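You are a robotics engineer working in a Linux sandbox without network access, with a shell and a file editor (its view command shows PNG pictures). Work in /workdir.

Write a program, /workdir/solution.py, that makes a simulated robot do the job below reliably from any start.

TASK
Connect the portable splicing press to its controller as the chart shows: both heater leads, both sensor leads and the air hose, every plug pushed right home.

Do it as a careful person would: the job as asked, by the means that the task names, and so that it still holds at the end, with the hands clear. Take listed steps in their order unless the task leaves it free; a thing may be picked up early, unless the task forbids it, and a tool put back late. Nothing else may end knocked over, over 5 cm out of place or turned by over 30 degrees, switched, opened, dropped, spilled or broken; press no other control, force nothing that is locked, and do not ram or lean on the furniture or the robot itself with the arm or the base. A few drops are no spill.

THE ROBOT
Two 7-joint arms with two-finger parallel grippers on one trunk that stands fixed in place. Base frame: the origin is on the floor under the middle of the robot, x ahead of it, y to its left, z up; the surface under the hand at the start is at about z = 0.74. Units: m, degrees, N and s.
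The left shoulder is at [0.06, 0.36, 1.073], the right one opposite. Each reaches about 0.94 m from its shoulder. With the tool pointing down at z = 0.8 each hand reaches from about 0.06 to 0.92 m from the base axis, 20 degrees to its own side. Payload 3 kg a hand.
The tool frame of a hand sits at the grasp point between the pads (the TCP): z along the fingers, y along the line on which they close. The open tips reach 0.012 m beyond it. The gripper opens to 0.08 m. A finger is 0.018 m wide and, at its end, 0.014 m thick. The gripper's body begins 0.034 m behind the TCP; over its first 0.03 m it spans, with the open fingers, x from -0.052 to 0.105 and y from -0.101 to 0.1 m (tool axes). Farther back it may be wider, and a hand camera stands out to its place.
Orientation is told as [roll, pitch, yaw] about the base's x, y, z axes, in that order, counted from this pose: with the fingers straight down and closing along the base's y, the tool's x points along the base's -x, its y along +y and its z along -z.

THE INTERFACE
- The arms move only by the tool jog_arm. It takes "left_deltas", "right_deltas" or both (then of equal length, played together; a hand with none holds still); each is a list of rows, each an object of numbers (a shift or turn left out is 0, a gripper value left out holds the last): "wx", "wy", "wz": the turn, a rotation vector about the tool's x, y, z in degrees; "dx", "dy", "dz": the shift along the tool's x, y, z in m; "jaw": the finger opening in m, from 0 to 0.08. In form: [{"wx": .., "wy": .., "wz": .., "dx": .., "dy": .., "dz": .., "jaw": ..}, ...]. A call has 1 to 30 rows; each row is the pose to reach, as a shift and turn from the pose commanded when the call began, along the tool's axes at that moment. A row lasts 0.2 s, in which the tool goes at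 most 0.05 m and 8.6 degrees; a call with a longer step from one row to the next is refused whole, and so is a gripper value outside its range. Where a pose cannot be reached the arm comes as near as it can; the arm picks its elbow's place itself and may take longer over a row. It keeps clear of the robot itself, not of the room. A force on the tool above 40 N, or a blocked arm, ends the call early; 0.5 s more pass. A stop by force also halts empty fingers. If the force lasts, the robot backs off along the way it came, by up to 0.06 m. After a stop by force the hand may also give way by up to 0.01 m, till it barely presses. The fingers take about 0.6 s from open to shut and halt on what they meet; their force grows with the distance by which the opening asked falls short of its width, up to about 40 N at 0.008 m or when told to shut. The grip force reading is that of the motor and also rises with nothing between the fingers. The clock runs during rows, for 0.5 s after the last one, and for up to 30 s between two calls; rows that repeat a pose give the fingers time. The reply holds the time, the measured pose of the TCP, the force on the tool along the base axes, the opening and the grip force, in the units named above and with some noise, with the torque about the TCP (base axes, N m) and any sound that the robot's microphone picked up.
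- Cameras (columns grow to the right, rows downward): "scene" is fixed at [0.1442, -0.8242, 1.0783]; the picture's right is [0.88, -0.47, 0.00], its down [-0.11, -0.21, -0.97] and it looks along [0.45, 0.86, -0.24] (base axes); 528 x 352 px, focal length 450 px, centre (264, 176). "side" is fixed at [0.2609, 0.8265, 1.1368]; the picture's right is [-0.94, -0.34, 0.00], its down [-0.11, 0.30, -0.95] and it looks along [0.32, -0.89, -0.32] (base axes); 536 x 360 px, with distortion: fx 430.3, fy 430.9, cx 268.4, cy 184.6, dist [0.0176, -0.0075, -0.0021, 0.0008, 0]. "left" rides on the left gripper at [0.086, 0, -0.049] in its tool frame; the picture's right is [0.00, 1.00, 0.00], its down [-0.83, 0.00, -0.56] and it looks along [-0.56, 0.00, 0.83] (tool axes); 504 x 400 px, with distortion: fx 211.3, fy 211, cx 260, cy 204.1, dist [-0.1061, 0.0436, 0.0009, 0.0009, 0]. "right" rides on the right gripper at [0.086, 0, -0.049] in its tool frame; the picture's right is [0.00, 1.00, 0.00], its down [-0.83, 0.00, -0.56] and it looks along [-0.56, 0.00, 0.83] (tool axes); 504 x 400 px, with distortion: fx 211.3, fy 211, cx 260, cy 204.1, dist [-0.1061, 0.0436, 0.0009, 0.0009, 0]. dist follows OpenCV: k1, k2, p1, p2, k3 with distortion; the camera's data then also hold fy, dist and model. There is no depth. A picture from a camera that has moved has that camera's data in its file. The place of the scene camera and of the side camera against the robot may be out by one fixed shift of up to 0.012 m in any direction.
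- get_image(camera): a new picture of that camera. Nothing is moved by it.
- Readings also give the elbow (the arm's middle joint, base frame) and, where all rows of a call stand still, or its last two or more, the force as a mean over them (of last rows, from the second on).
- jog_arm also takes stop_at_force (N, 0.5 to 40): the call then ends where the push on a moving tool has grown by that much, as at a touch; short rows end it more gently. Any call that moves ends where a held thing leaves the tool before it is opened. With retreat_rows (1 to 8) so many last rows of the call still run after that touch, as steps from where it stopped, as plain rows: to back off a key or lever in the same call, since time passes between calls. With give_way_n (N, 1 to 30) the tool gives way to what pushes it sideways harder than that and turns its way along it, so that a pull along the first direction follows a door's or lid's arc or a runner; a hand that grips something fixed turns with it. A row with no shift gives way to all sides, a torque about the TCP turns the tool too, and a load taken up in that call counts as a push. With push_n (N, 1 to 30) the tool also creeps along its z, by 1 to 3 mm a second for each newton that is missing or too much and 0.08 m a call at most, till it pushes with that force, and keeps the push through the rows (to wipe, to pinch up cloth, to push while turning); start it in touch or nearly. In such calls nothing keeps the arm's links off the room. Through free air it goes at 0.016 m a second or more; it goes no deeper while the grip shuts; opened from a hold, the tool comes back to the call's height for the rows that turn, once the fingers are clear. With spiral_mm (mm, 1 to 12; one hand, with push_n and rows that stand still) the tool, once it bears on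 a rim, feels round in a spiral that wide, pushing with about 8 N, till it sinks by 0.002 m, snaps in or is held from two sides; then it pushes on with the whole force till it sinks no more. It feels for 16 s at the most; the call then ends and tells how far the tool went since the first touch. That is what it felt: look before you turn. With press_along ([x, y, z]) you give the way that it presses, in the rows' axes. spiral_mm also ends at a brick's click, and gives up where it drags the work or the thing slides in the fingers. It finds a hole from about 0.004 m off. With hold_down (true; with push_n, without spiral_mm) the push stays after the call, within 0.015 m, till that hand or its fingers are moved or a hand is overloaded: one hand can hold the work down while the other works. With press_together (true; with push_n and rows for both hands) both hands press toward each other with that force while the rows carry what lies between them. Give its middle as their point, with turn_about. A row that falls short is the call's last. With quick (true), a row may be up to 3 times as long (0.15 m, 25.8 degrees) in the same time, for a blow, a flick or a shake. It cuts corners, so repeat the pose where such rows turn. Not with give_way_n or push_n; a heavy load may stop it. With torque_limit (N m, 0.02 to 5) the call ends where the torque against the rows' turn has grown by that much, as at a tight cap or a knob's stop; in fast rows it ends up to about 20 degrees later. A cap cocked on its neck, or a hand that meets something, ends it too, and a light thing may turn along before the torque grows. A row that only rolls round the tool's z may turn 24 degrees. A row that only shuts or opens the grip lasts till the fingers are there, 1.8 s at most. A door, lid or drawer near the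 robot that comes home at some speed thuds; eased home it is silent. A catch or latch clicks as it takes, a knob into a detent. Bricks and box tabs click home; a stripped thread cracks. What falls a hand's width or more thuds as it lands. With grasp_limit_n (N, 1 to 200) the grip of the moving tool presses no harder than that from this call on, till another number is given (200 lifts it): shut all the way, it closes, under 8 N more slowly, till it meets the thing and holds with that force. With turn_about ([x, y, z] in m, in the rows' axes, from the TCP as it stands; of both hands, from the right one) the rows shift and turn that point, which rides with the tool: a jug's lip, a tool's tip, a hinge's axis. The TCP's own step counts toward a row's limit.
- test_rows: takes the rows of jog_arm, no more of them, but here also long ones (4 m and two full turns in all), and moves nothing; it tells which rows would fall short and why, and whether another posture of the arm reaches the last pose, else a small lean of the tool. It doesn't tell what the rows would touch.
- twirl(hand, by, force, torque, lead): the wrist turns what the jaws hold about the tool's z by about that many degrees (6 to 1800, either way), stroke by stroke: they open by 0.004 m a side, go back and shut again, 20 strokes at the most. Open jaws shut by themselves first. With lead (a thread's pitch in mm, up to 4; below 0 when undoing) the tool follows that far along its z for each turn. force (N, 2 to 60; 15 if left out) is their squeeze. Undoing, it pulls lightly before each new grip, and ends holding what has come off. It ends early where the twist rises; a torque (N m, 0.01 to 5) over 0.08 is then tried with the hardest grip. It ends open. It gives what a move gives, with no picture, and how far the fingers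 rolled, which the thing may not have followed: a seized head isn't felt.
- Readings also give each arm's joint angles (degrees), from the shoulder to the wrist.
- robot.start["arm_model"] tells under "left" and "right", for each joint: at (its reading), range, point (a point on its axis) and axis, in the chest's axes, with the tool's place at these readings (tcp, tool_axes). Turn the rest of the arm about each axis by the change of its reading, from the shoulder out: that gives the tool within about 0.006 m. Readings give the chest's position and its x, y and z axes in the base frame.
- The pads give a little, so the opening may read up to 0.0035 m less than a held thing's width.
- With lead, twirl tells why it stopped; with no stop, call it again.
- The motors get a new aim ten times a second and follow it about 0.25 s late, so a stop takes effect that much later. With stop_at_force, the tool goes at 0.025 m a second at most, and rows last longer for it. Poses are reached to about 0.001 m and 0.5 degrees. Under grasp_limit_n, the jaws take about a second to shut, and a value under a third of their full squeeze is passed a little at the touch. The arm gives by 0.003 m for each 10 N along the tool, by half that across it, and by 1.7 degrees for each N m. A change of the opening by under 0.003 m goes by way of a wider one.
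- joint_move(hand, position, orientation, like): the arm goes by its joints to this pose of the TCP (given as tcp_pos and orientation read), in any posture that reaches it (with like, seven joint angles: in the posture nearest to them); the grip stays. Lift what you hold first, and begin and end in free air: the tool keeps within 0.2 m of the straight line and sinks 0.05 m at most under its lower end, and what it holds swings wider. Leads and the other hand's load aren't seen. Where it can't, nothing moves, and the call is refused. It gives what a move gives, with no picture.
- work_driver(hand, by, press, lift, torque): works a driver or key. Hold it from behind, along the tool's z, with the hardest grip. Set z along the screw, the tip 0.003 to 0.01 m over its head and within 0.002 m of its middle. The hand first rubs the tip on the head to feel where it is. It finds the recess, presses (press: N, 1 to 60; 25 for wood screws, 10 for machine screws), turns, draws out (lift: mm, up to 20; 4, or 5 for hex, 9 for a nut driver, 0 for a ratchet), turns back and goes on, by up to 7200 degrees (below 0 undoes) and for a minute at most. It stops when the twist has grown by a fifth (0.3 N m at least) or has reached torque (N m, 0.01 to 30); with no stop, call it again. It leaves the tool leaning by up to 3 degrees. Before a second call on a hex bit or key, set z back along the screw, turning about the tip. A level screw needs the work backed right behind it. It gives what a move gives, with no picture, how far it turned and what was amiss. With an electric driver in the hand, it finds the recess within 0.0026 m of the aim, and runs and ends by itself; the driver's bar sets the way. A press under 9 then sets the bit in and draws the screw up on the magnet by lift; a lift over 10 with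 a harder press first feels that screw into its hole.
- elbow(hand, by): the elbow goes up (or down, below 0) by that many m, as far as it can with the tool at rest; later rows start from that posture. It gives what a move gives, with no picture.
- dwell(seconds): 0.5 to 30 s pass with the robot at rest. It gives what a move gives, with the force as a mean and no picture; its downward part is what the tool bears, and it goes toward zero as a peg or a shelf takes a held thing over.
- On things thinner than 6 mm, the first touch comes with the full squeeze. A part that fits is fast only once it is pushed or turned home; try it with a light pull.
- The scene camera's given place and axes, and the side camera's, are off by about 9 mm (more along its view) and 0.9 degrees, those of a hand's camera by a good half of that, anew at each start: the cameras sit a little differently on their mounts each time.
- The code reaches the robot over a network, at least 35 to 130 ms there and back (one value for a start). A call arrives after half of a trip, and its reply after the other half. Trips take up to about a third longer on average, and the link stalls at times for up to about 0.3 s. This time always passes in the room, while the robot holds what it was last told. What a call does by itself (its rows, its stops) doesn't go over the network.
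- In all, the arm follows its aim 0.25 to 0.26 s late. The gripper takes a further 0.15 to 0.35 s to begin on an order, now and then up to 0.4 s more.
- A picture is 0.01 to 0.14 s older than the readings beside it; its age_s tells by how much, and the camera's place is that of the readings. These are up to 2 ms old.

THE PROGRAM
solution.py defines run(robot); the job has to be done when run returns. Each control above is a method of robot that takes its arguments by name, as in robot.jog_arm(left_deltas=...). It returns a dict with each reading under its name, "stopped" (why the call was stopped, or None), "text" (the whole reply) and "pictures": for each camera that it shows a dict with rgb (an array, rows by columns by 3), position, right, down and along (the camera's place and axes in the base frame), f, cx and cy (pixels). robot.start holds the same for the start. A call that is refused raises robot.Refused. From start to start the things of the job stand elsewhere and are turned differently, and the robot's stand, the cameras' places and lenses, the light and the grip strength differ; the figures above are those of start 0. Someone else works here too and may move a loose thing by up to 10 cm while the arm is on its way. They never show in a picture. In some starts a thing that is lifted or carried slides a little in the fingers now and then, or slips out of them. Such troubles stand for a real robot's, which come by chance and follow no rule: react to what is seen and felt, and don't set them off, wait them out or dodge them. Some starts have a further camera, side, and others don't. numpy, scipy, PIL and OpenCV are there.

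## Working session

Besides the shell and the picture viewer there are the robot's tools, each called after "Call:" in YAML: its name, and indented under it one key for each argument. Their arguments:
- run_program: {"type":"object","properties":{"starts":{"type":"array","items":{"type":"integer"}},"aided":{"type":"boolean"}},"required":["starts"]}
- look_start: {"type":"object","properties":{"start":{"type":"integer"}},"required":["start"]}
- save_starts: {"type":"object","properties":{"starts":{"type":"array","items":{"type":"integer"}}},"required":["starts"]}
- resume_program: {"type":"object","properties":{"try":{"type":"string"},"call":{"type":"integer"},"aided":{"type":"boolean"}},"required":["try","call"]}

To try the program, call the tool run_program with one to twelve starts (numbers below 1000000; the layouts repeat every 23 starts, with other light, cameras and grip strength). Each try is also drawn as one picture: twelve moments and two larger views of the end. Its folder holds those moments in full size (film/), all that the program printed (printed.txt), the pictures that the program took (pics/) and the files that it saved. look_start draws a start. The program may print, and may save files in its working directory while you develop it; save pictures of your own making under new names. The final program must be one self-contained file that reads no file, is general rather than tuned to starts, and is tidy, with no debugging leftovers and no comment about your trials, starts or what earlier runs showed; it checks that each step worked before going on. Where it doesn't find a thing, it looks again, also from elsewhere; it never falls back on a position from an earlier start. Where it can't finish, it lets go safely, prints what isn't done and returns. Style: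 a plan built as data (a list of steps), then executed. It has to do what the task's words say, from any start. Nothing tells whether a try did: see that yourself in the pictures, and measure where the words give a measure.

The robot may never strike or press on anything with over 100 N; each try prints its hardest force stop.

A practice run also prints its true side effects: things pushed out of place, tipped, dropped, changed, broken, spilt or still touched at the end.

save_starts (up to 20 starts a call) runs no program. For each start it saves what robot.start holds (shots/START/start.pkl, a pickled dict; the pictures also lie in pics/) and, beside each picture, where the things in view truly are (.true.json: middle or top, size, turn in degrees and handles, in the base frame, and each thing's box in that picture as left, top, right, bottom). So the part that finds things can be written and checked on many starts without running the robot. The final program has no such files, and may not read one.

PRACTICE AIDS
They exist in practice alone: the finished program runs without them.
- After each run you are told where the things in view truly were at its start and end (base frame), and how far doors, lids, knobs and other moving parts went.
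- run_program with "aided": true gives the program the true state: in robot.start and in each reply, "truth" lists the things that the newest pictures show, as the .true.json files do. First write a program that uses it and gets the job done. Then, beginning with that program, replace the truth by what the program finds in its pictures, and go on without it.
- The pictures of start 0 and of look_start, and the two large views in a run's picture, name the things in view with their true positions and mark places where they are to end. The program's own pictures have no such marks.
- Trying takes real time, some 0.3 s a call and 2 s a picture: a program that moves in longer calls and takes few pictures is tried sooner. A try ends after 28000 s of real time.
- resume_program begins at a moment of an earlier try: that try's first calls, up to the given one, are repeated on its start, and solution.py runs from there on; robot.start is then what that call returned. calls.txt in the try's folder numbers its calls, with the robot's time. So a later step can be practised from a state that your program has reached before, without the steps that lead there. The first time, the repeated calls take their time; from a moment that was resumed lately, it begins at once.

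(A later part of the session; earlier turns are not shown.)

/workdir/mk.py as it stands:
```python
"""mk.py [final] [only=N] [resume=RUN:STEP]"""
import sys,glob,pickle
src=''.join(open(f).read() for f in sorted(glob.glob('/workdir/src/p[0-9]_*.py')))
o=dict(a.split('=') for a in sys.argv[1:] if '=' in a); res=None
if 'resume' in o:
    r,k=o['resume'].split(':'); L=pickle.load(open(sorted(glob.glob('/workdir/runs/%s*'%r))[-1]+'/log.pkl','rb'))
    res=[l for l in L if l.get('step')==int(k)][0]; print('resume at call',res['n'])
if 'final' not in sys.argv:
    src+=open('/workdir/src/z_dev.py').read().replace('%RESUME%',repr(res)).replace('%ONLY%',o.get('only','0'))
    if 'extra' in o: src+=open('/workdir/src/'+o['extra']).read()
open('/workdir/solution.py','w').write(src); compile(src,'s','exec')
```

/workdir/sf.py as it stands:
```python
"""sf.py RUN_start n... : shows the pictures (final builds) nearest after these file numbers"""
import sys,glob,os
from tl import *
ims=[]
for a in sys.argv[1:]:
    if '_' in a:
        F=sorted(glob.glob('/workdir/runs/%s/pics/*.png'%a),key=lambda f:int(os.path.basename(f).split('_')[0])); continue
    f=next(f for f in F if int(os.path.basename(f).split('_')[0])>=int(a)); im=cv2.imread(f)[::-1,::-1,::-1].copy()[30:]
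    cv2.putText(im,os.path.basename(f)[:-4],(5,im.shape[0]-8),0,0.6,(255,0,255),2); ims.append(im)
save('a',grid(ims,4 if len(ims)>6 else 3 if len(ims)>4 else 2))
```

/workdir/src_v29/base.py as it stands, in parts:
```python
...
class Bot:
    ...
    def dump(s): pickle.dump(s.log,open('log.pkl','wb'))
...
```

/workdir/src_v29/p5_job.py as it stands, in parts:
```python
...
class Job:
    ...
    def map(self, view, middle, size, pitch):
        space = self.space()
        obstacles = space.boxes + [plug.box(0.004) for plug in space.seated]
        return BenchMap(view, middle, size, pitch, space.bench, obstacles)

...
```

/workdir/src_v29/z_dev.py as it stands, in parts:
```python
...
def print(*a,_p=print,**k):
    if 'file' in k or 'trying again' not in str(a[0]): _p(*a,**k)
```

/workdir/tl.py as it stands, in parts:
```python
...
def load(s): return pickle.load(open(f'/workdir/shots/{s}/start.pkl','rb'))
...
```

```bash
cd /workdir && python - <<'E'
import glob,os,json,numpy as np
F=sorted(glob.glob('runs/029_start118/pics/*.json'),key=lambda f:int(os.path.basename(f).split('_')[0]))[4:]
C=[l.split() for l in open('runs/029_start118/calls.txt') if l[0].isdigit()]
G=[i for i,c in enumerate(C) if c[3]=='get_image']
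print(len(F),len(G))
import pickle
rows=[]
for f,i in zip(F,G):
    j=json.load(open(f)); rows.append((int(os.path.basename(f).split('_')[0]),i+1,float(C[i][1]),os.path.basename(f).split('_')[1][0],j['position'],j['along']))
pickle.dump(rows,open('/tmp/rows118.pkl','wb'))
print([ (c[0],c[1]) for c in C if c[3]=='joint_move'])
# segments between pictures with more than 4 jogs
out=[]
for a,b in zip(rows,rows[1:]):
    seg=C[a[1]:b[1]-1]; t=[float(C[a[1]-1][1])]+[float(c[1]) for c in seg]
    js=[t[k+1]-t[k] for k,c in enumerate(seg) if c[3]!='test_rows']
    if len(js)>3: out.append('%d%s(%.2f,%.2f):%d'%(a[0],a[3],a[4][0],a[4][1],len(js)))
print(' '.join(out))
E
```

```text
680 680
[('24', '31.7'), ('77', '136.4'), ('184', '299.5'), ('246', '398.4'), ('264', '420.9'), ('278', '449.0'), ('304', '489.8'), ('349', '558.3'), ('375', '599.6'), ('407', '643.1'), ('417', '665.1'), ('466', '739.8'), ('498', '785.6'), ('512', '812.5'), ('544', '855.4'), ('558', '879.3'), ('751', '1253.1'), ('773', '1295.5'), ('842', '1417.7'), ('915', '1543.6'), ('937', '1584.0'), ('986', '1669.0'), ('1036', '1798.9'), ('1063', '1864.2'), ('1112', '1957.3'), ('1134', '1998.7'), ('1201', '2126.2'), ('1224', '2167.9'), ('1248', '2215.4'), ('1423', '2548.8'), ('1440', '2583.3'), ('1511', '2765.5'), ('1534', '2830.2'), ('1559', '2881.5'), ('1583', '2926.4'), ('1601', '2961.9'), ('1619', '2998.0'), ('1647', '3047.4'), ('1666', '3084.4'), ('1695', '3136.6'), ('1745', '3225.7'), ('1770', '3272.6'), ('1796', '3321.2'), ('1820', '3366.2'), ('1846', '3415.1'), ('1871', '3459.3'), ('1931', '3566.0'), ('1974', '3641.8'), ('1994', '3675.4'), ('2076', '3820.6'), ('2132', '3906.9'), ('2152', '3943.6'), ('2174', '3985.3'), ('2242', '4118.1'), ('2283', '4196.6'), ('2353', '4323.9'), ('2426', '4453.8'), ('2492', '4577.2'),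 ('2517', '4625.2'), ('2565', '4721.2'), ('2590', '4767.1'), ('2616', '4815.9'), ('2635', '4853.0'), ('2678', '4941.0'), ('2707', '4998.3'), ('2736', '5054.3'), ('2762', '5102.3'), ('2787', '5148.9'), ('2810', '5189.3'), ('2837', '5241.6'), ('2863', '5294.1'), ('2885', '5333.0'), ('2908', '5372.7'), ('2949', '5448.1'), ('2971', '5484.4'), ('2993', '5526.6'), ('3018', '5571.7'), ('3038', '5610.8'), ('3059', '5651.3'), ('3106', '5738.9'), ('3131', '5784.7'), ('3154', '5832.0'), ('3196', '5915.8'), ('3220', '5962.9'), ('3264', '6053.0'), ('3332', '6178.9'), ('3360', '6229.0'), ('3430', '6353.7'), ('3497', '6481.4'), ('3591', '6654.4')]
40l(0.62,0.16):6 63l(0.60,0.15):22 116r(0.74,-0.36):11 146r(0.76,-0.36):11 173r(0.73,-0.37):11 200r(0.71,-0.37):10 226r(0.71,-0.37):11 253r(0.70,-0.37):10 654l(0.50,0.31):15 680l(0.58,0.37):17 707l(0.47,0.08):11 728l(0.56,0.09):7 744l(0.49,0.11):9 764l(0.49,0.11):11 791l(0.49,0.11):11 813l(0.50,0.12):12 836l(0.50,0.12):10 862l(0.50,0.12):11 884l(0.51,0.13):12 906l(0.50,0.12):9 934l(0.50,0.12):11 958l(0.51,0.13):12 981l(0.51,0.13):12 1009l(0.52,0.13):10 1030l(0.51,0.13):13 1053l(0.62,0.38):18 1081r(0.56,-0.19):14 1104r(0.50,-0.24):18 1132r(0.70,-0.37):11 1159r(0.69,-0.37):12 1182r(0.69,-0.37):12 1204r(0.69,-0.37):8 1229r(0.69,-0.37):11 1250r(0.70,-0.37):12 1272r(0.70,-0.37):10 1300r(0.70,-0.37):10 1320r(0.70,-0.37):11 1342r(0.70,-0.37):11 1369r(0.71,-0.37):11 1390r(0.70,-0.37):10 1411r(0.70,-0.37):11 1438r(0.71,-0.37):11 1459r(0.70,-0.37):11 1481r(0.43,-0.25):9 1498r(0.43,-0.25):9 1515r(0.43,-0.25):31 1564r(0.49,-0.23):14 1587r(0.48,-0.40):14 1616l(0.55,0.09):12 1642l(0.55,0.09):10 1660l(0.55,0.10):10 1679l(0.55,0.10):10 1706l(0.55,0.11):11 1725l(0.55,0.12):11 1750l(0.55,0.12):13 1774l(0.54,0.14):13 1797l(0.53,0.14):17 1824l(0.52,0.15):15 1849l(0.53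,0.15):16 1876l(0.53,0.15):14 1900l(0.53,0.14):16 1926l(0.53,0.14):15 1952l(0.56,0.17):10 1972l(0.56,0.09):8 1990l(0.56,0.16):12 2012l(0.55,0.16):11 2033l(0.56,0.09):12 2056l(0.55,0.16):10 2076l(0.55,0.16):12 2098l(0.56,0.09):9 2115l(0.55,0.16):11 2136l(0.55,0.16):12 2165l(0.55,0.16):11 2186l(0.56,0.16):13 2215l(0.55,0.16):10 2235l(0.56,0.09):12 2257l(0.55,0.16):11 2279r(0.70,-0.38):9 2304r(0.70,-0.37):12 2326r(0.70,-0.37):11 2347r(0.70,-0.38):10 2373r(0.70,-0.38):11 2395r(0.70,-0.38):11 2416r(0.71,-0.38):12 2444r(0.71,-0.37):10 2464r(0.70,-0.37):11 2485r(0.70,-0.38):11 2513r(0.70,-0.38):11 2535r(0.70,-0.38):11 2556r(0.71,-0.38):12 2584r(0.70,-0.38):11 2603r(0.71,-0.38):9 2627l(0.53,0.15):14 2652l(0.53,0.15):15 2677l(0.53,0.14):16 2703l(0.53,0.14):11 2722l(0.56,0.09):9 2739l(0.54,0.15):16 2765l(0.54,0.16):19 2795l(0.53,0.17):19 2824l(0.53,0.17):16 2850l(0.53,0.16):15 2875l(0.53,0.16):13 2898l(0.53,0.16):17 2926l(0.52,0.16):16 2952l(0.52,0.16):12 2974l(0.52,0.16):13 2997l(0.54,0.15):10 3017l(0.56,0.09):11 3038l(0.56,0.16):12 3060l(0.56,0.15):12 3089l(0.54,0.14):11 3108l(0.54,0.15):12 3128l(0.55,0.15):13 3155l(0.56,0.16):12 3177l(0.55,0.15):11 3196l(0.55,0.15):12 3225l(0.55,0.15):11 3245l(0.55,0.15):12 3267l(0.55,0.15):12 3293l(0.55,0.15):10 3311l(0.55,0.15):10 3331r(0.69,-0.38):11 3359r(0.70,-0.38):11 3380r(0.71,-0.38):11 3402r(0.70,-0.38):12 3430r(0.71,-0.38):12 3452r(0.70,-0.38):11 3473r(0.70,-0.38):11 3500r(0.70,-0.38):12 3522r(0.70,-0.38):11 3543r(0.71,-0.38):9 3568r(0.71,-0.38):11 3590r(0.72,-0.38):11 3611r(0.71,-0.38):11 3638r(0.71,-0.38):11 3659r(0.70,-0.38):11
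```

```bash
cd /workdir && cat > /tmp/seg.py <<'E'
import pickle,sys
rows=pickle.load(open('/tmp/rows118.pkl','rb'))
C=[l.split() for l in open('runs/029_start118/calls.txt') if l[0].isdigit()]
W=set(map(int,sys.argv[1:]))
for a,b in zip(rows,rows[1:]):
    if a[0] in W:
        seg=C[a[1]:b[1]-1]; t=[float(C[a[1]-1][1])]+[float(c[1]) for c in seg]
        print(a[0],a[3],'call',a[1],' '.join(('J' if c[3]=='joint_move' else '')+'%.1f'%(t[k+1]-t[k]) for k,c in enumerate(seg) if c[3]!='test_rows'),'->',b[3],b[4])
E
python /tmp/seg.py 40 63 116 146 707 728 744 764 906 1132 1204 1481 1498 1515 1616 1642 1660 1679 1706 1725 1750 1774 1797 1824 1972 2098 2279 2603 2627 2722 2739 2765 2795 3543; python sf.py 029_start118 1481 1498 1515 1616 1642 1750 1797 2627 2765
```

```text
40 l call 35 2.7 1.9 1.6 2.0 2.1 16.3 -> l [0.478, -0.0112, 1.0295]
63 l call 54 3.0 1.3 1.0 1.0 0.9 1.8 1.3 1.2 1.6 3.9 1.3 2.1 2.2 9.5 3.2 1.6 1.4 1.2 1.2 3.7 13.4 J2.7 -> l [0.4782, -0.0119, 1.0304]
116 r call 97 3.4 1.0 1.0 1.0 1.8 1.3 1.2 2.8 2.1 1.8 14.0 -> r [0.5078, -0.3251, 1.0284]
146 r call 123 4.6 0.9 1.0 0.9 1.8 1.4 1.1 2.1 2.0 1.8 13.2 -> r [0.5062, -0.3262, 1.0283]
707 l call 655 3.6 0.9 1.0 0.9 1.8 1.4 1.1 1.8 2.2 1.8 14.9 -> l [0.4551, 0.2668, 1.0292]
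728 l call 676 3.7 1.0 1.8 1.3 1.2 1.3 14.8 -> l [0.4545, 0.2675, 1.0317]
744 l call 691 3.0 1.0 1.7 1.4 1.2 1.4 1.6 1.8 13.7 -> l [0.4544, 0.2671, 1.0323]
764 l call 710 2.8 1.0 0.9 1.0 1.7 1.5 1.1 1.3 3.1 1.8 13.4 -> l [0.4535, 0.2643, 1.029]
906 l call 849 3.5 1.3 1.8 1.3 1.2 1.2 2.6 1.8 13.2 -> l [0.4529, 0.2669, 1.0331]
1132 r call 1070 3.4 0.9 1.0 1.0 1.7 1.4 1.1 1.5 2.4 1.7 13.7 -> r [0.4545, -0.2531, 1.0313]
1204 r call 1141 3.6 1.8 1.3 1.4 1.4 2.3 1.7 13.6 -> r [0.4543, -0.2523, 1.0298]
1481 r call 1413 2.0 1.0 0.9 1.0 1.7 2.8 2.1 10.7 J2.5 -> r [0.4542, -0.2531, 1.0308]
1498 r call 1430 1.6 1.0 1.0 0.9 1.8 2.2 2.2 10.9 J3.2 -> r [0.4536, -0.2521, 1.0312]
1515 r call 1447 3.5 0.9 1.0 0.9 1.8 1.5 1.2 15.2 1.8 1.5 1.0 0.9 1.0 7.2 1.4 1.4 1.0 0.9 1.0 8.1 1.8 1.4 17.1 1.8 2.2 15.4 3.3 1.7 1.4 1.1 10.7 -> r [0.4544, -0.2514, 1.0315]
1616 l call 1546 3.8 2.6 0.9 1.0 0.9 1.8 1.4 1.2 1.6 1.8 14.1 J3.2 -> l [0.4531, 0.2667, 1.0314]
1642 l call 1572 3.7 0.9 1.0 0.9 1.9 1.4 1.1 1.4 15.2 J2.2 -> l [0.4536, 0.2676, 1.0309]
1660 l call 1590 3.1 0.9 1.0 0.9 1.8 1.5 1.2 1.1 15.1 J2.0 -> l [0.4531, 0.2669, 1.0312]
1679 l call 1608 3.0 0.9 1.0 1.0 1.6 1.6 1.2 1.3 15.0 J2.1 -> l [0.4535, 0.267, 1.0312]
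1706 l call 1635 3.2 1.0 0.9 1.0 1.7 1.6 1.1 1.4 1.8 13.8 J2.4 -> l [0.454, 0.2674, 1.0316]
1725 l call 1654 3.5 0.9 1.0 0.9 1.7 1.4 1.1 1.4 1.8 13.5 J2.7 -> l [0.4528, 0.2672, 1.0313]
1750 l call 1679 3.6 0.9 1.0 0.9 1.8 1.4 1.1 1.2 2.7 1.8 1.7 13.3 J4.3 -> l [0.4532, 0.2668, 1.032]
1774 l call 1702 4.6 1.0 0.9 1.0 1.7 1.3 1.2 1.1 0.7 1.7 1.2 1.1 11.9 -> l [0.4536, 0.2669, 1.0327]
1797 l call 1725 4.3 1.9 1.0 1.0 0.9 1.8 1.3 1.2 1.6 3.2 1.8 1.0 1.7 1.2 1.1 14.3 J4.2 -> l [0.454, 0.2674, 1.0314]
1824 l call 1752 3.4 1.0 0.9 1.0 1.7 1.8 1.2 1.1 0.8 0.8 1.7 1.7 1.1 16.4 J4.3 -> l [0.4535, 0.2671, 1.0309]
1972 l call 1898 3.8 0.9 1.8 1.3 1.2 1.4 2.4 11.9 -> l [0.4521, 0.2698, 1.0318]
2098 l call 2023 4.7 0.9 1.0 0.9 1.9 1.3 1.2 1.2 11.9 -> l [0.4529, 0.268, 1.0316]
2279 r call 2202 3.6 1.0 1.8 1.3 1.2 1.6 2.3 1.7 14.0 -> r [0.4539, -0.2534, 1.0334]
2603 r call 2524 4.4 0.9 1.8 1.5 1.2 1.6 2.6 1.8 16.5 -> r [0.483, -0.1705, 1.0313]
2627 l call 2548 4.4 1.4 1.0 1.7 1.4 1.1 3.5 1.3 0.8 1.7 1.4 1.2 16.4 J4.3 -> l [0.4533, 0.2672, 1.0311]
2722 l call 2642 5.0 1.0 0.9 1.0 1.7 1.4 1.2 1.3 12.3 -> l [0.4517, 0.2668, 1.0317]
2739 l call 2659 4.7 1.8 1.0 1.0 1.7 1.3 1.2 1.5 3.1 1.8 1.2 2.0 1.2 1.2 15.8 J4.4 -> l [0.4535, 0.267, 1.0309]
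2765 l call 2685 4.4 2.1 0.9 1.0 0.9 1.8 1.6 1.1 1.4 1.0 1.8 1.3 5.4 1.1 1.7 1.4 1.1 16.0 J4.0 -> l [0.4541, 0.2668, 1.0315]
2795 l call 2714 4.3 2.0 1.0 0.9 1.0 1.6 1.4 1.2 1.3 1.0 1.6 1.5 4.8 1.0 1.7 1.4 1.1 15.8 J3.9 -> l [0.454, 0.2671, 1.0317]
3543 r call 3458 4.2 1.0 1.7 1.4 1.3 1.6 2.2 1.7 15.9 -> r [0.455, -0.2525, 1.033]
```

View /workdir/v/a.png

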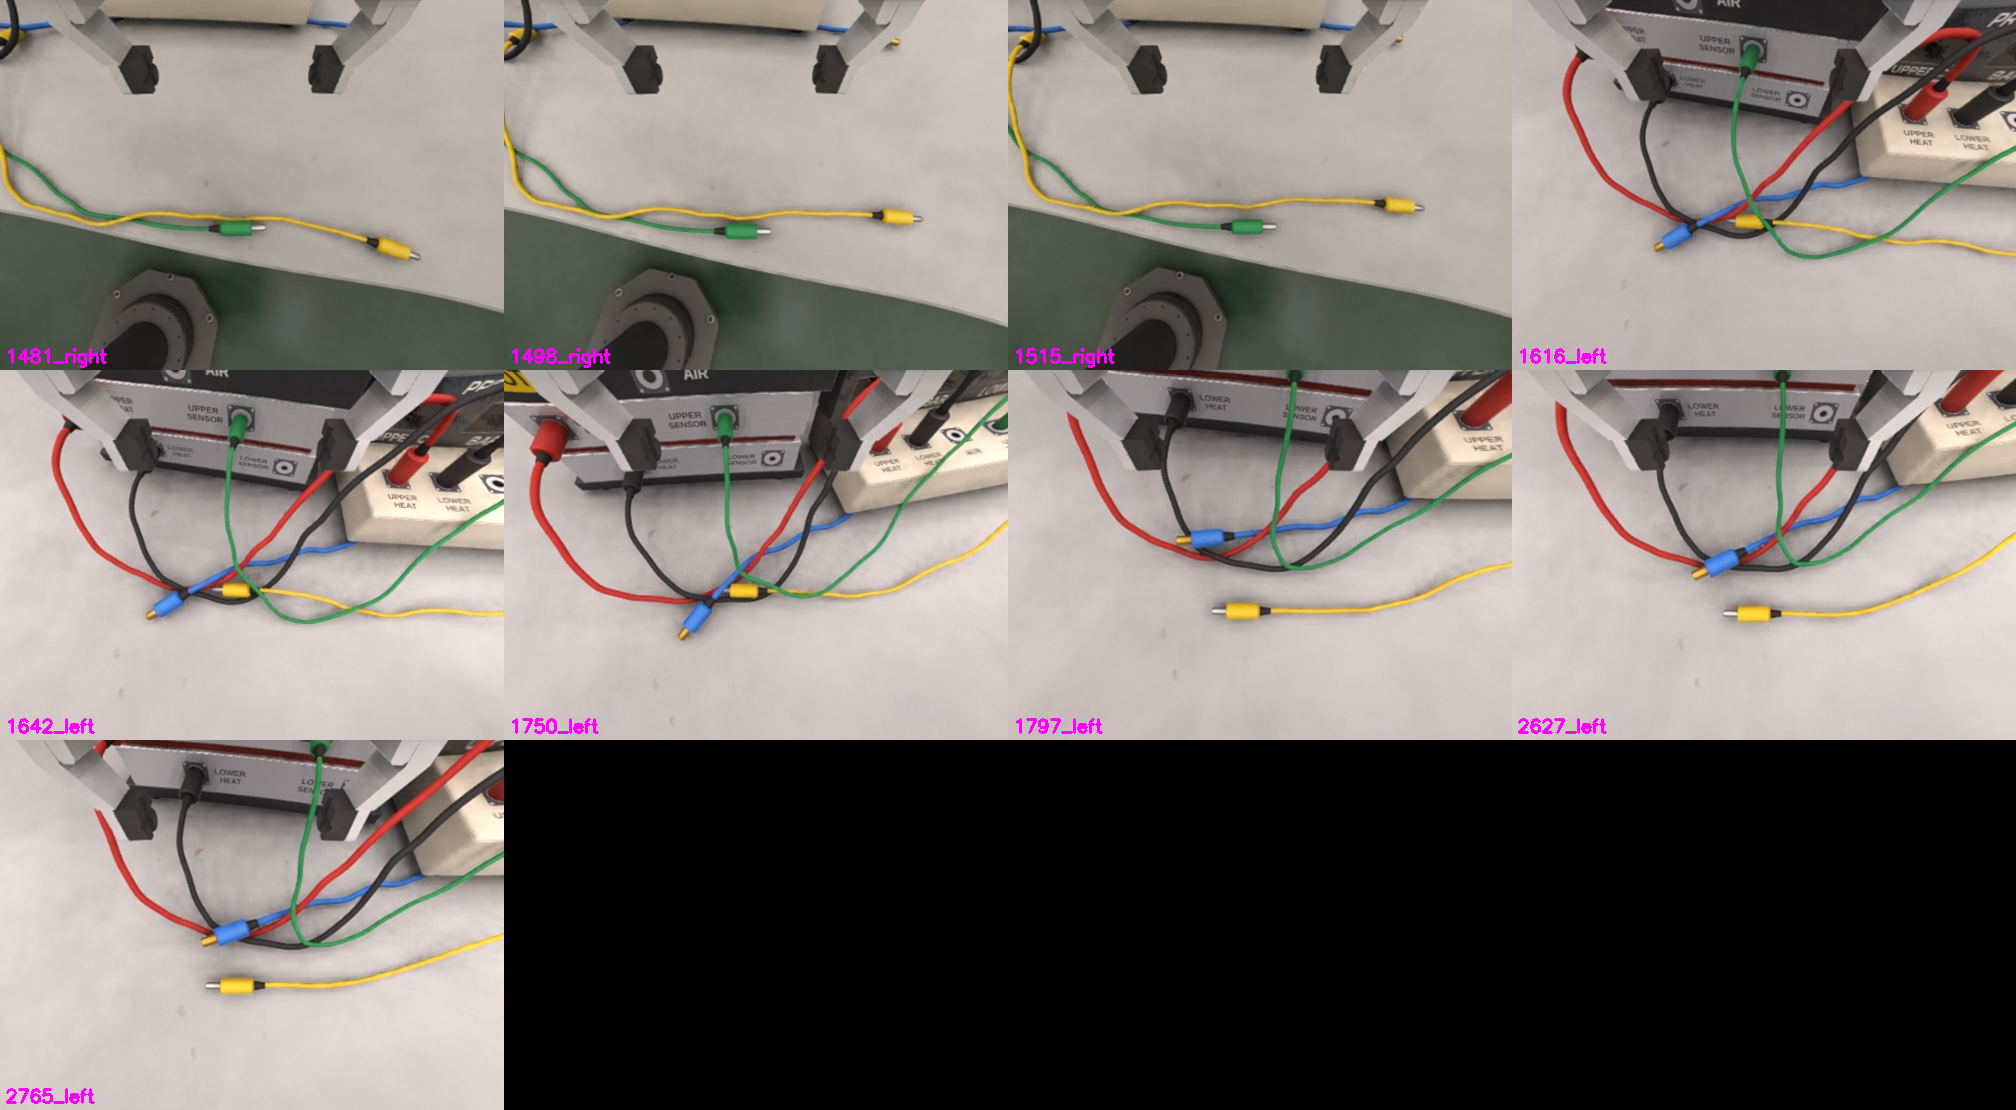

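```bash
cd /workdir && awk 'NF>4' runs/029_start118/calls.txt | head -3; grep -l "40 N" runs/0*/trace.txt | tail -20 | tr '\n' ' '; grep -h "40 N" runs/02*/trace.txt | cut -c1-200 | tail -12; cp solution.py solution_v29_final.py; cat > solution.py <<'E'
def run(robot):
    print(robot.start["text"][:300])
E
```

```text
runs/011_start28/trace.txt runs/015_start24/trace.txt runs/015_start28/trace.txt runs/015_start35/trace.txt runs/015_start62/trace.txt runs/017_start29/trace.txt runs/017_start53/trace.txt runs/022_start37/trace.txt runs/022_start48/trace.txt runs/022_start57/trace.txt runs/022_start64/trace.txt runs/023_start44/trace.txt runs/023_start50/trace.txt runs/023_start70/trace.txt runs/023_start78/trace.txt runs/023_start82/trace.txt runs/023_start84/trace.txt runs/024_start73/trace.txt runs/028_start102/trace.txt  329  420.0    stop: stopped in row 6 (left hand): the force on the tool passed its limit at 40 N (the readings are from after the  [] [0.3839, 0.2608, 0.7551] [-0.1, 0.5, 0.8]
 247  385.5    stop: stopped in row 5 (right hand): the force on the tool passed its limit at 40 N (the readings are from after the [] [0.6065, -0.1837, 0.7648] [0.1, 0.4, 0.4]
  43   61.1    stop: stopped in row 1 (left hand): the force on the tool passed its limit at 40 N (the readings are from after the  [] [0.6246, 0.0764, 0.7551] [-1.1, 0.0, -0.7]
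 292  582.4    stop: stopped in row 5 (right hand): the force on the tool passed its limit at 40 N (the readings are from after the [] [0.58, -0.1408, 0.7523] [-1.4, -1.1, 0.6]
 418  831.8    stop: stopped in row 2 (right hand): the force on the tool passed its limit at 40 N (the readings are from after the [] [0.5779, -0.0424, 0.7521] [-1.3, -1.0, 1.3]
 502  821.8    stop: stopped in row 5 (right hand): the force on the tool passed its limit at 40 N (the readings are from after the [] [0.7141, -0.1227, 0.7545] [0.2, 0.4, -0.2]
 222  456.9    stop: stopped in row 2 (right hand): the force on the tool passed its limit at 40 N (the readings are from after the [] [0.5134, -0.2939, 0.7537] [1.5, -0.2, 1.2]
 493  968.5    stop: stopped in row 4 (right hand): the force on the tool passed its limit at 40 N (the readings are from after the [] [0.6757, -0.1458, 0.7913] [-0.1, -0.6, -0.5]
  44   65.3    stop: stopped in row 5 (left hand): the force on the tool passed its limit at 40 N (the readings are from after the  [] [0.6415, 0.3233, 0.7524] [0.0, 0.0, 1.1]
 303  568.6    stop: stopped in row 3 (right hand): the force on the tool passed its limit at 40 N (the readings are from after the [] [0.557, -0.2055, 0.7524] [-0.1, 0.5, 1.3]
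 334  654.2    stop: stopped in row 5 (right hand): the force on the tool passed its limit at 40 N (the readings are from after the [] [0.6222, -0.1497, 0.7525] [0.3, -0.1, 0.9]
 296  604.4    stop: stopped in row 4 (right hand): the force on the tool passed its limit at 40 N (the readings are from after the [] [0.5672, -0.2409, 0.7524] [0.5, 0.1, -0.7]
```

Call:
resume_program:
  try: "029_start118"
  call: 1540

```text
start 118: the program ran to its end; ended at 2837 s after 0 calls; force stops 0; side effects: none; picture: runs/030_start118/film.png
truly, at the start (base frame, m): red heater lead middle [0.609, 0.083, 0.744]; red heater plug middle [0.653, 0.376, 0.75], turned -9.0 degrees; red heater plug middle [0.564, -0.21, 0.75], turned 171.0 degrees; black heater lead middle [0.539, 0.078, 0.744]; black heater plug middle [0.578, 0.371, 0.75], turned -8.0 degrees; black heater plug middle [0.502, -0.217, 0.75], turned 173.0 degrees; blue air hose middle [0.755, -0.105, 0.744]; blue air plug middle [0.69, 0.181, 0.748], turned -167.0 degrees; blue air plug middle [0.82, -0.391, 0.748], turned -167.0 degrees; green sensor lead middle [0.466, 0.024, 0.743]; green sensor plug middle [0.495, 0.316, 0.747], turned -6.0 degrees; green sensor plug middle [0.436, -0.268, 0.747], turned 174.0 degrees; yellow sensor lead middle [0.505, -0.113, 0.745]; yellow sensor plug middle [0.659, 0.112, 0.747], turned 124.0 degrees; yellow sensor plug middle [0.437, -0.393, 0.747], turned -12.0 degrees; portable splicing press middle [0.788, 0.172, 0.824], turned -92.0 degrees
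truly, at the end (base frame, m): red heater lead middle [0.638, 0.126, 0.81]; red heater plug middle [0.717, 0.28, 0.84], turned 84.0 degrees; red heater plug middle [0.711, -0.045, 0.822], turned 170.0 degrees; black heater lead middle [0.643, 0.072, 0.802]; black heater plug middle [0.715, 0.23, 0.785], turned -79.0 degrees; black heater plug middle [0.716, -0.097, 0.821], turned -179.0 degrees; blue air hose middle [0.673, -0.095, 0.746]; blue air plug middle [0.558, 0.167, 0.75], turned 6.0 degrees; blue air plug middle [0.706, -0.38, 0.748], turned 175.0 degrees; green sensor lead middle [0.638, -0.024, 0.799]; green sensor plug middle [0.713, 0.12, 0.84], turned -36.0 degrees; green sensor plug middle [0.727, -0.2, 0.817], turned -163.0 degrees; yellow sensor lead middle [0.649, -0.146, 0.785]; yellow sensor plug middle [0.588, 0.099, 0.75], turned 166.0 degrees; yellow sensor plug middle [0.733, -0.252, 0.817], turned -159.0 degrees; portable splicing press middle [0.788, 0.172, 0.824], turned -92.0 degrees
taken
```

```bash
cd /workdir && python mk.py final && cmp solution.py solution_v29_final.py; for s in 115 124 117; do echo == $s; uniq -c runs/029_start$s/printed.txt | cut -c1-100; tail -1 runs/029_start$s/calls.txt; done; cat > segs.py <<'E'
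"""segs.py RUN_start : pictures after which the hand did something (final builds)"""
import glob,os,json,sys
d='runs/'+sys.argv[1]
F=sorted(glob.glob(d+'/pics/*.json'),key=lambda f:int(os.path.basename(f).split('_')[0])); F=[f for f in F if not os.path.basename(f).startswith('000')]
C=[l.split() for l in open(d+'/calls.txt') if l[0].isdigit()]
G=[i for i,c in enumerate(C) if c[3]=='get_image']
rows=[(int(os.path.basename(f).split('_')[0]),i+1,os.path.basename(f).split('_')[1][0],json.load(open(f))['position']) for f,i in zip(F,G)]
out=[]
for a,b in zip(rows,rows[1:]):
    n=sum(c[3]!='test_rows' for c in C[a[1]:b[1]-1])
    if n>4: out.append('%d%s(%.2f,%.2f):%d'%(a[0],a[2],a[3][0],a[3][1],n))
print(' '.join(out))
E
python segs.py 029_start115; python segs.py 029_start124
```

```text
== 115
      2 the fingers missed the red plug; trying again
      2 the fingers missed the black plug; trying again
      1 the blue plug is not where it was; trying again
      1 there is no room to grip the blue plug; trying again
      2 the blue plug is not where it was; trying again
      5 there is no room to grip the blue plug; trying again
      1 the blue plug is not where it was; trying again
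      1 there is no room to grip the blue plug; trying again
      2 the blue plug is not where it was; trying again
      2 there is no room to grip the blue plug; trying again
      1 connect: the blue plug would not go into the controller
959 1889.3 s jog_arm
== 124
     19 there is no room to grip the blue plug; trying again
      1 connect: the blue plug would not go into the controller
     12 there is no room to grip the blue plug; trying again
      1 the fingers did not get down round the blue plug; trying again
      2 there is no room to grip the blue plug; trying again
      1 connect: the blue plug would not go into the controller
      2 there is no room to grip the blue plug; trying again
      1 the fingers did not get down round the blue plug; trying again
      2 there is no room to grip the blue plug; trying again
1742 1551.2 s jog_arm
== 117
      4 the hand met something on its way; trying again
1046 1644.2 s jog_arm
45l(0.50,0.14):17 77l(0.44,0.15):16 108l(0.49,0.35):14 135l(0.56,0.28):12 160l(0.53,0.31):17 189l(0.66,0.39):15 217l(0.60,0.42):19 247r(0.64,-0.21):15 278r(0.48,-0.13):7 301r(0.49,-0.13):12 322r(0.49,-0.13):7 345r(0.48,-0.13):6 360r(0.48,-0.13):16 387r(0.56,-0.18):11 409r(0.46,-0.24):10 428r(0.45,-0.24):10 453r(0.45,-0.23):12 473r(0.45,-0.24):12 494r(0.47,-0.24):13 516r(0.47,-0.24):12 537r(0.46,-0.24):9 554r(0.45,-0.24):7 576r(0.45,-0.23):13 600r(0.52,-0.19):12 887r(0.51,-0.30):14 911r(0.61,-0.34):12 933r(0.53,-0.40):13 962r(0.59,-0.22):9 979r(0.54,-0.21):10 1000r(0.52,-0.24):13
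44l(0.58,0.21):15 74l(0.54,0.14):15 104l(0.56,0.31):16 133l(0.66,0.29):13 159l(0.68,0.39):16 187l(0.62,0.30):20 219r(0.69,-0.26):18 408r(0.62,-0.27):15 981r(0.56,-0.43):16 1007r(0.68,-0.42):14 1477r(0.73,-0.19):10 1656r(0.73,-0.19):10 1749r(0.73,-0.19):14 1774r(0.64,-0.26):18
```

```bash
cd /workdir && python sf.py 029_start124 190 225 260 420 1477 1749 029_start115 600 620 640 660 925 962
```

```text
(no output)
```

View /workdir/v/a.png

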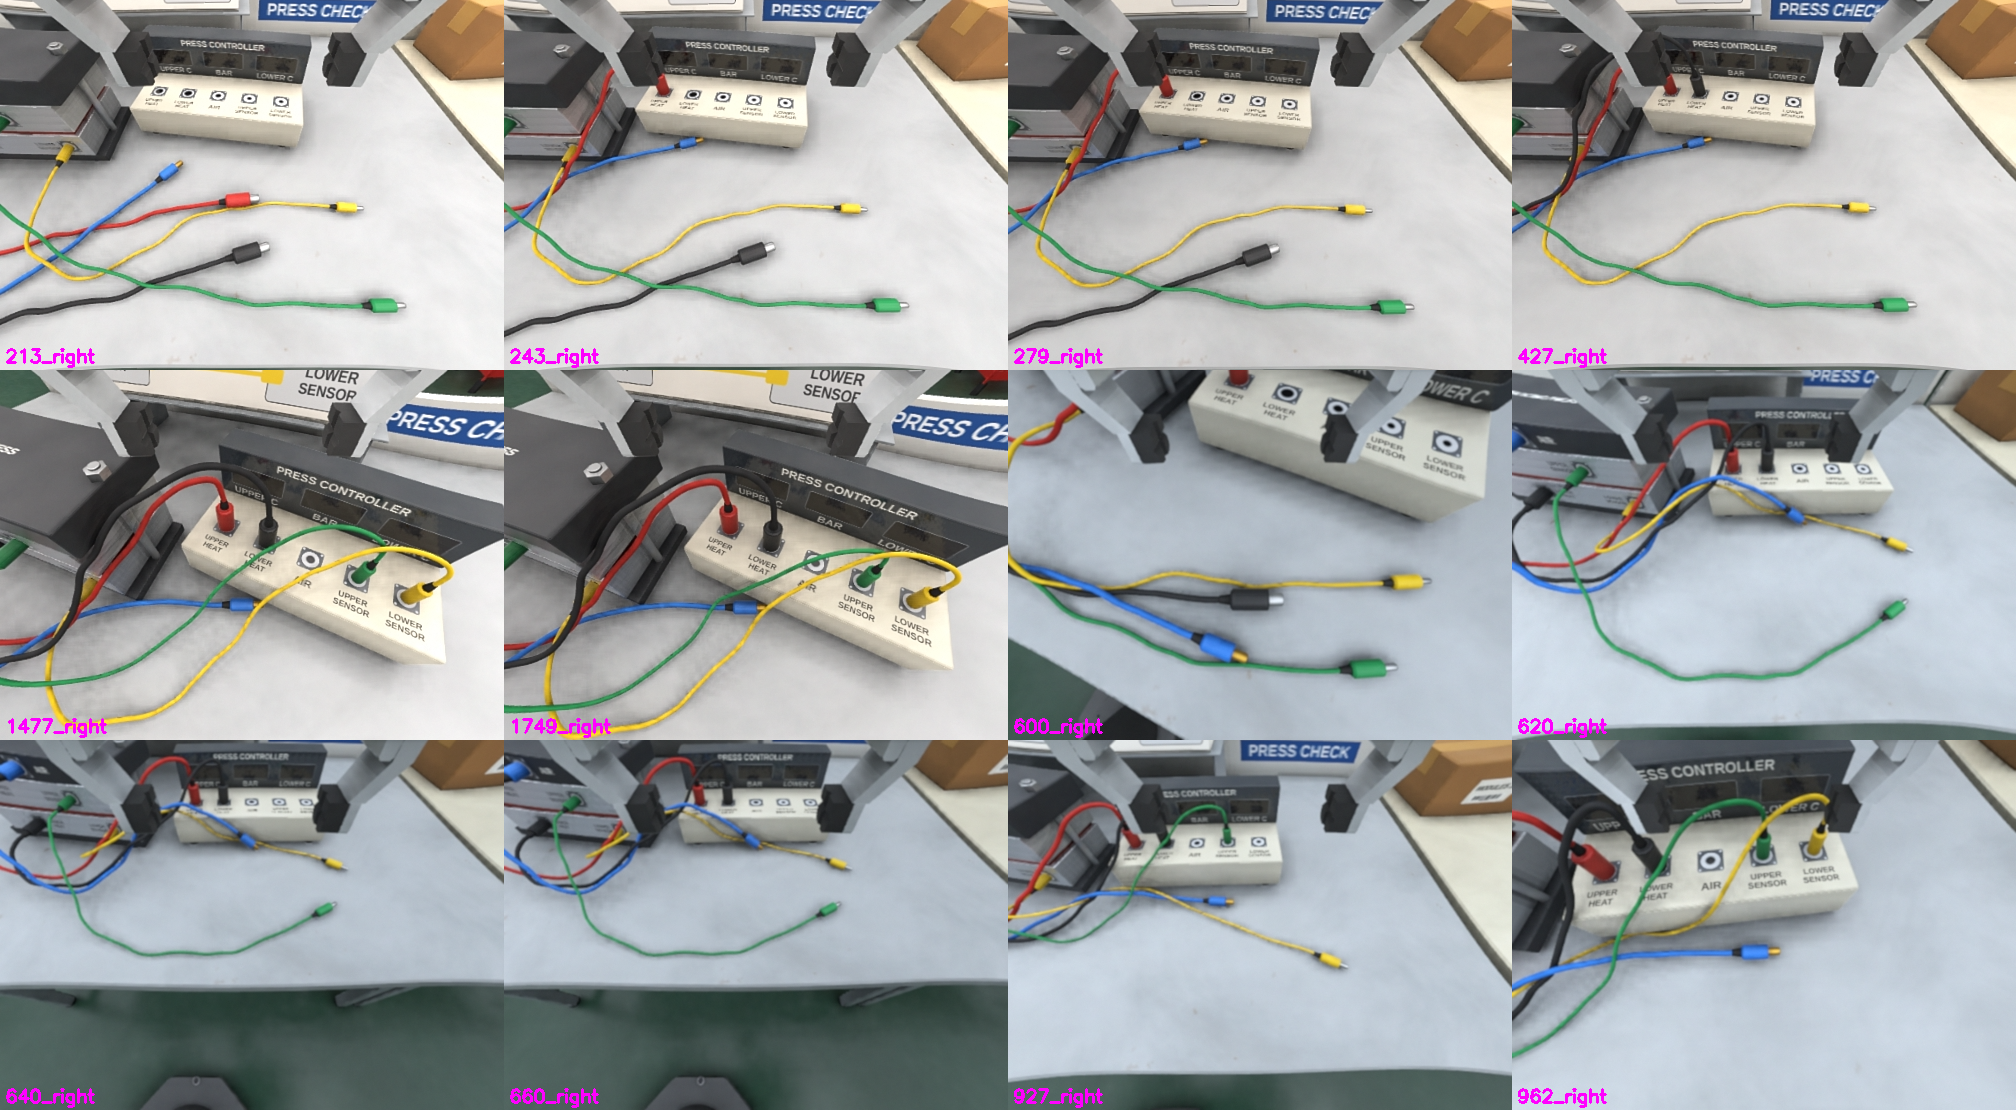

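```bash
cd /workdir && cat t_pl.py; sed -n 1,75p src/p1_cam.py; grep -n "^def " src/p1_cam.py; sed -n 1,97p src/base.py | grep -n -E "^(def|class) |    def "
```

```text
"""t_pl.py RUN:call ... replans the grip logged at that call"""
from dev import *
ims=[]
for a in sys.argv[1:]:
    run,call,colour=a.split(':'); P=tl.pics(run); call=int(call)
    close=[l for l in P if l['n']<=call and l['tag'].startswith('close')][-1]['n']; over=[l for l in P if l['n']<=call and l['tag']=='over'][-1]['n']
    j,v,l=revive(run,over); top=j.map(v,v.eye+[0.19,0,0],(0.56,0.72),0.001); name='press' if l['hand']=='left' else 'controller'
    p=j.own_end(top,name,colour); loose=j.loose_plugs(top,p)
    j,v,l=revive(run,close); near=j.map(v,p.middle,(0.3,0.3),0.0006); p=nearest(near.plugs(colour),p,0.03)
    class A:
        def reaches(s,*a): return True
    t=time.process_time(); g=j.choose_grip(A(),near,p,name,loose,[],True); t=time.process_time()-t
    print(a,'firm'*g.firm,'stroke',g.stroke,'r %.1f face %.0f tips %.0f cost %.1f'%(g.radius*1e3,g.facing,g.tips*1e3,g.cost),'%.1fs'%t)
    rect=lambda c,w,h:np.array([c+heading(g.facing)*x*w+heading(g.facing+90)*y*h for x,y in((1,1),(1,-1),(-1,-1),(-1,1),(1,1))])
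    c=np.r_[g.pose.position[:2],near.corner[2]]; lines=[rect(c+heading(g.facing+90)*s*(g.jaw/2+0.007),0.009,0.007) for s in(1,-1)]
    if g.stroke is not None: lines.append(np.array([c,c+g.stroke]))
    anchors=[o.tail for o in j.space().seated if o.colour==colour]
    t=time.process_time(); R=resting_places(top,p,j.machines[name],anchors[0] if anchors else None,0); print('   places',len(R),R and (R[0].middle,round(bearing(R[0].axis))),'%.1fs'%(time.process_time()-t))
    ims.append(draw(near,[p]+R[:1],lines))
cv2.imwrite('v/a.png',tl.grid(ims,4)[...,::-1])

# ---------------------------------------------------------------- cameras

class View:
    """A hand camera's picture; mount is the correction of its given place (m) and axes (degrees)."""

    def __init__(self, picture, hand, mount, fingers=()):
        self.picture, self.hand, self.fingers, self.rgb = picture, hand, list(fingers), picture["rgb"]
        given = axes(picture["along"], picture["right"])
        self.eye = np.array(picture["position"], float) + given @ mount[:3]
        self.frame = given @ turn(mount[3:])
        self.focal = np.array([picture["f"], picture.get("fy", picture["f"])], float)
        self.centre = np.array([picture["cx"], picture["cy"]], float)
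        self.dist = np.array(picture.get("dist", np.zeros(5)), float)

    def remounted(self, mount):
        return View(self.picture, self.hand, mount, self.fingers)

    def project(self, points):
        """Pixels of points in the base frame; far outside the picture for those behind the lens."""
        c = (np.asarray(points, float) - self.eye) @ self.frame
        depth = np.maximum(c[..., 2], 1e-3)
        x, y = np.clip(c[..., 0] / depth, -4, 4), np.clip(c[..., 1] / depth, -4, 4)
        k1, k2, p1, p2, k3 = self.dist
        r = x * x + y * y
        bounded = np.minimum(r, 3.0)
        gain = 1 + bounded * (k1 + bounded * (k2 + bounded * k3))
        bent = np.stack([x * gain + 2 * p1 * x * y + p2 * (r + 2 * x * x),
                         y * gain + p1 * (r + 2 * y * y) + 2 * p2 * x * y], axis=-1)
        return bent * self.focal + self.centre

    def rays(self, pixels):
        matrix = np.array([[self.focal[0], 0, self.centre[0]], [0, self.focal[1], self.centre[1]], [0, 0, 1]])
        flat = cv2.undistortPointsIter(np.asarray(pixels, float).reshape(-1, 1, 2), matrix, self.dist, None, None,
                                       (cv2.TERM_CRITERIA_COUNT, 30, 0)).reshape(-1, 2)
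        return unit(np.c_[flat, np.ones(len(flat))] @ self.frame.T)

    def at_height(self, pixels, z):
        rays = self.rays(pixels)
        return self.eye + rays * ((z - self.eye[2]) / np.minimum(rays[:, 2], -1e-3))[:, None]

    def sample(self, image, pixels, blend=cv2.INTER_LINEAR):
        pixels = pixels.astype(np.float32)
        return cv2.remap(image, pixels[..., 0], pixels[..., 1], blend)

    def shows(self, pixels, border=3):
        height, width = self.rgb.shape[:2]
        return ((pixels >= border) & (pixels < [width - border, height - border])).all(axis=-1)


def plane_grid(middle, across, down, columns, rows, pitch):
    a, b = np.meshgrid((np.arange(columns) - (columns - 1) / 2) * pitch, (np.arange(rows) - (rows - 1) / 2) * pitch)
    return middle + a[..., None] * across + b[..., None] * down


# ---------------------------------------------------------------- finding the machines

def socket_template(name, colour, pitch, blur):
    """A socket on its panel: dark hole, bright ring, grey flange with four bright screws. The blur is a
    covariance in the panel's plane."""
    half, fine = int(0.014 / pitch), 3
    line = np.arange(-(half + 6) * fine, (half + 6) * fine + 1) * pitch / fine
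    x, y = np.meshgrid(line, line)
    r = np.hypot(x, y)
    face = np.where(r < CHART[colour].pin_radius + 0.0002, 0.1, np.where(r < 0.0097, 1.0, 0.42))
    face[np.hypot(abs(x) - 0.0103, abs(y) - 0.0103) < 0.0012] = 0.9
    face[np.maximum(abs(x), abs(y)) > 0.013] = 1.05 if name == "controller" else 0.3 if colour == "blue" else 0.8
    u, v = np.meshgrid(*[2 * np.pi * np.fft.fftfreq(len(line), pitch / fine)] * 2)
    spread = blur + np.eye(2) * pitch ** 2 / 12
    damping = np.exp(-(spread[0, 0] * u * u + 2 * spread[0, 1] * u * v + spread[1, 1] * v * v) / 2)
    soft = np.fft.ifft2(np.fft.fft2(face) * damping)
    return soft.real[6 * fine:-6 * fine:fine, 6 * fine:-6 * fine:fine].astype(np.float32)


def match_socket(view, machine, colour, reach):
51:def plane_grid(middle, across, down, columns, rows, pitch):
58:def socket_template(name, colour, pitch, blur):
75:def match_socket(view, machine, colour, reach):
98:def match_sockets(view, machine, reach, least=0.75, colours=CHART):
104:def socket_candidates(view, name, bench):
129:def place_machine(view, guess, pixels, free_height):
141:def find_machine(view, name, bench, needed=5, free_height=True):
173:def calibrate(sightings, machines):
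5:def rv(v): return Rot.from_rotvec(np.asarray(v,float),degrees=True).as_matrix()
6:def vr(R): return Rot.from_matrix(R).as_rotvec(degrees=True)
7:def from_rpy(o): return Rot.from_euler('xyz',o,degrees=True).as_matrix()@R0
8:def to_rpy(R): return Rot.from_matrix(R@R0).as_euler('xyz',degrees=True)
9:def unit(v): v=np.asarray(v,float); return v/np.linalg.norm(v)
10:def frame(z,x):
12:class Kin:
13:    def __init__(s,start,side):
18:    def fk(s,q):
25:    def ik(s,p,R,q,margin=3,it=100,center=0.0):
42:class Bot:
43:    def __init__(s,robot):
46:    def pose(s,h): return np.array(s.last[h+'_tcp_pos']),from_rpy(s.last[h+'_orientation'])
47:    def q(s,h): return np.array(s.last[h+'_joint angles'])
48:    def call(s,name,**k):
53:    def say(s,tag,h):
56:    def rows(s,h,p,R,jaw=None,step=0.045,turn=8):
65:    def move(s,h,p,R=None,jaw=None,step=0.045,turn=8,**k):
71:    def jm(s,h,p,R,like=None):
74:    def snap(s,cam,tag):
78:    def dump(s): pickle.dump(s.log,open('log.pkl','wb'))
80:def look_pose(eye,at,down):
84:def grasp(pin,up,th,side):
88:def settle(b,h,p,R,n=3,tol=0.0004):
93:def tr(b,name,near):
96:def extra(r): 
```

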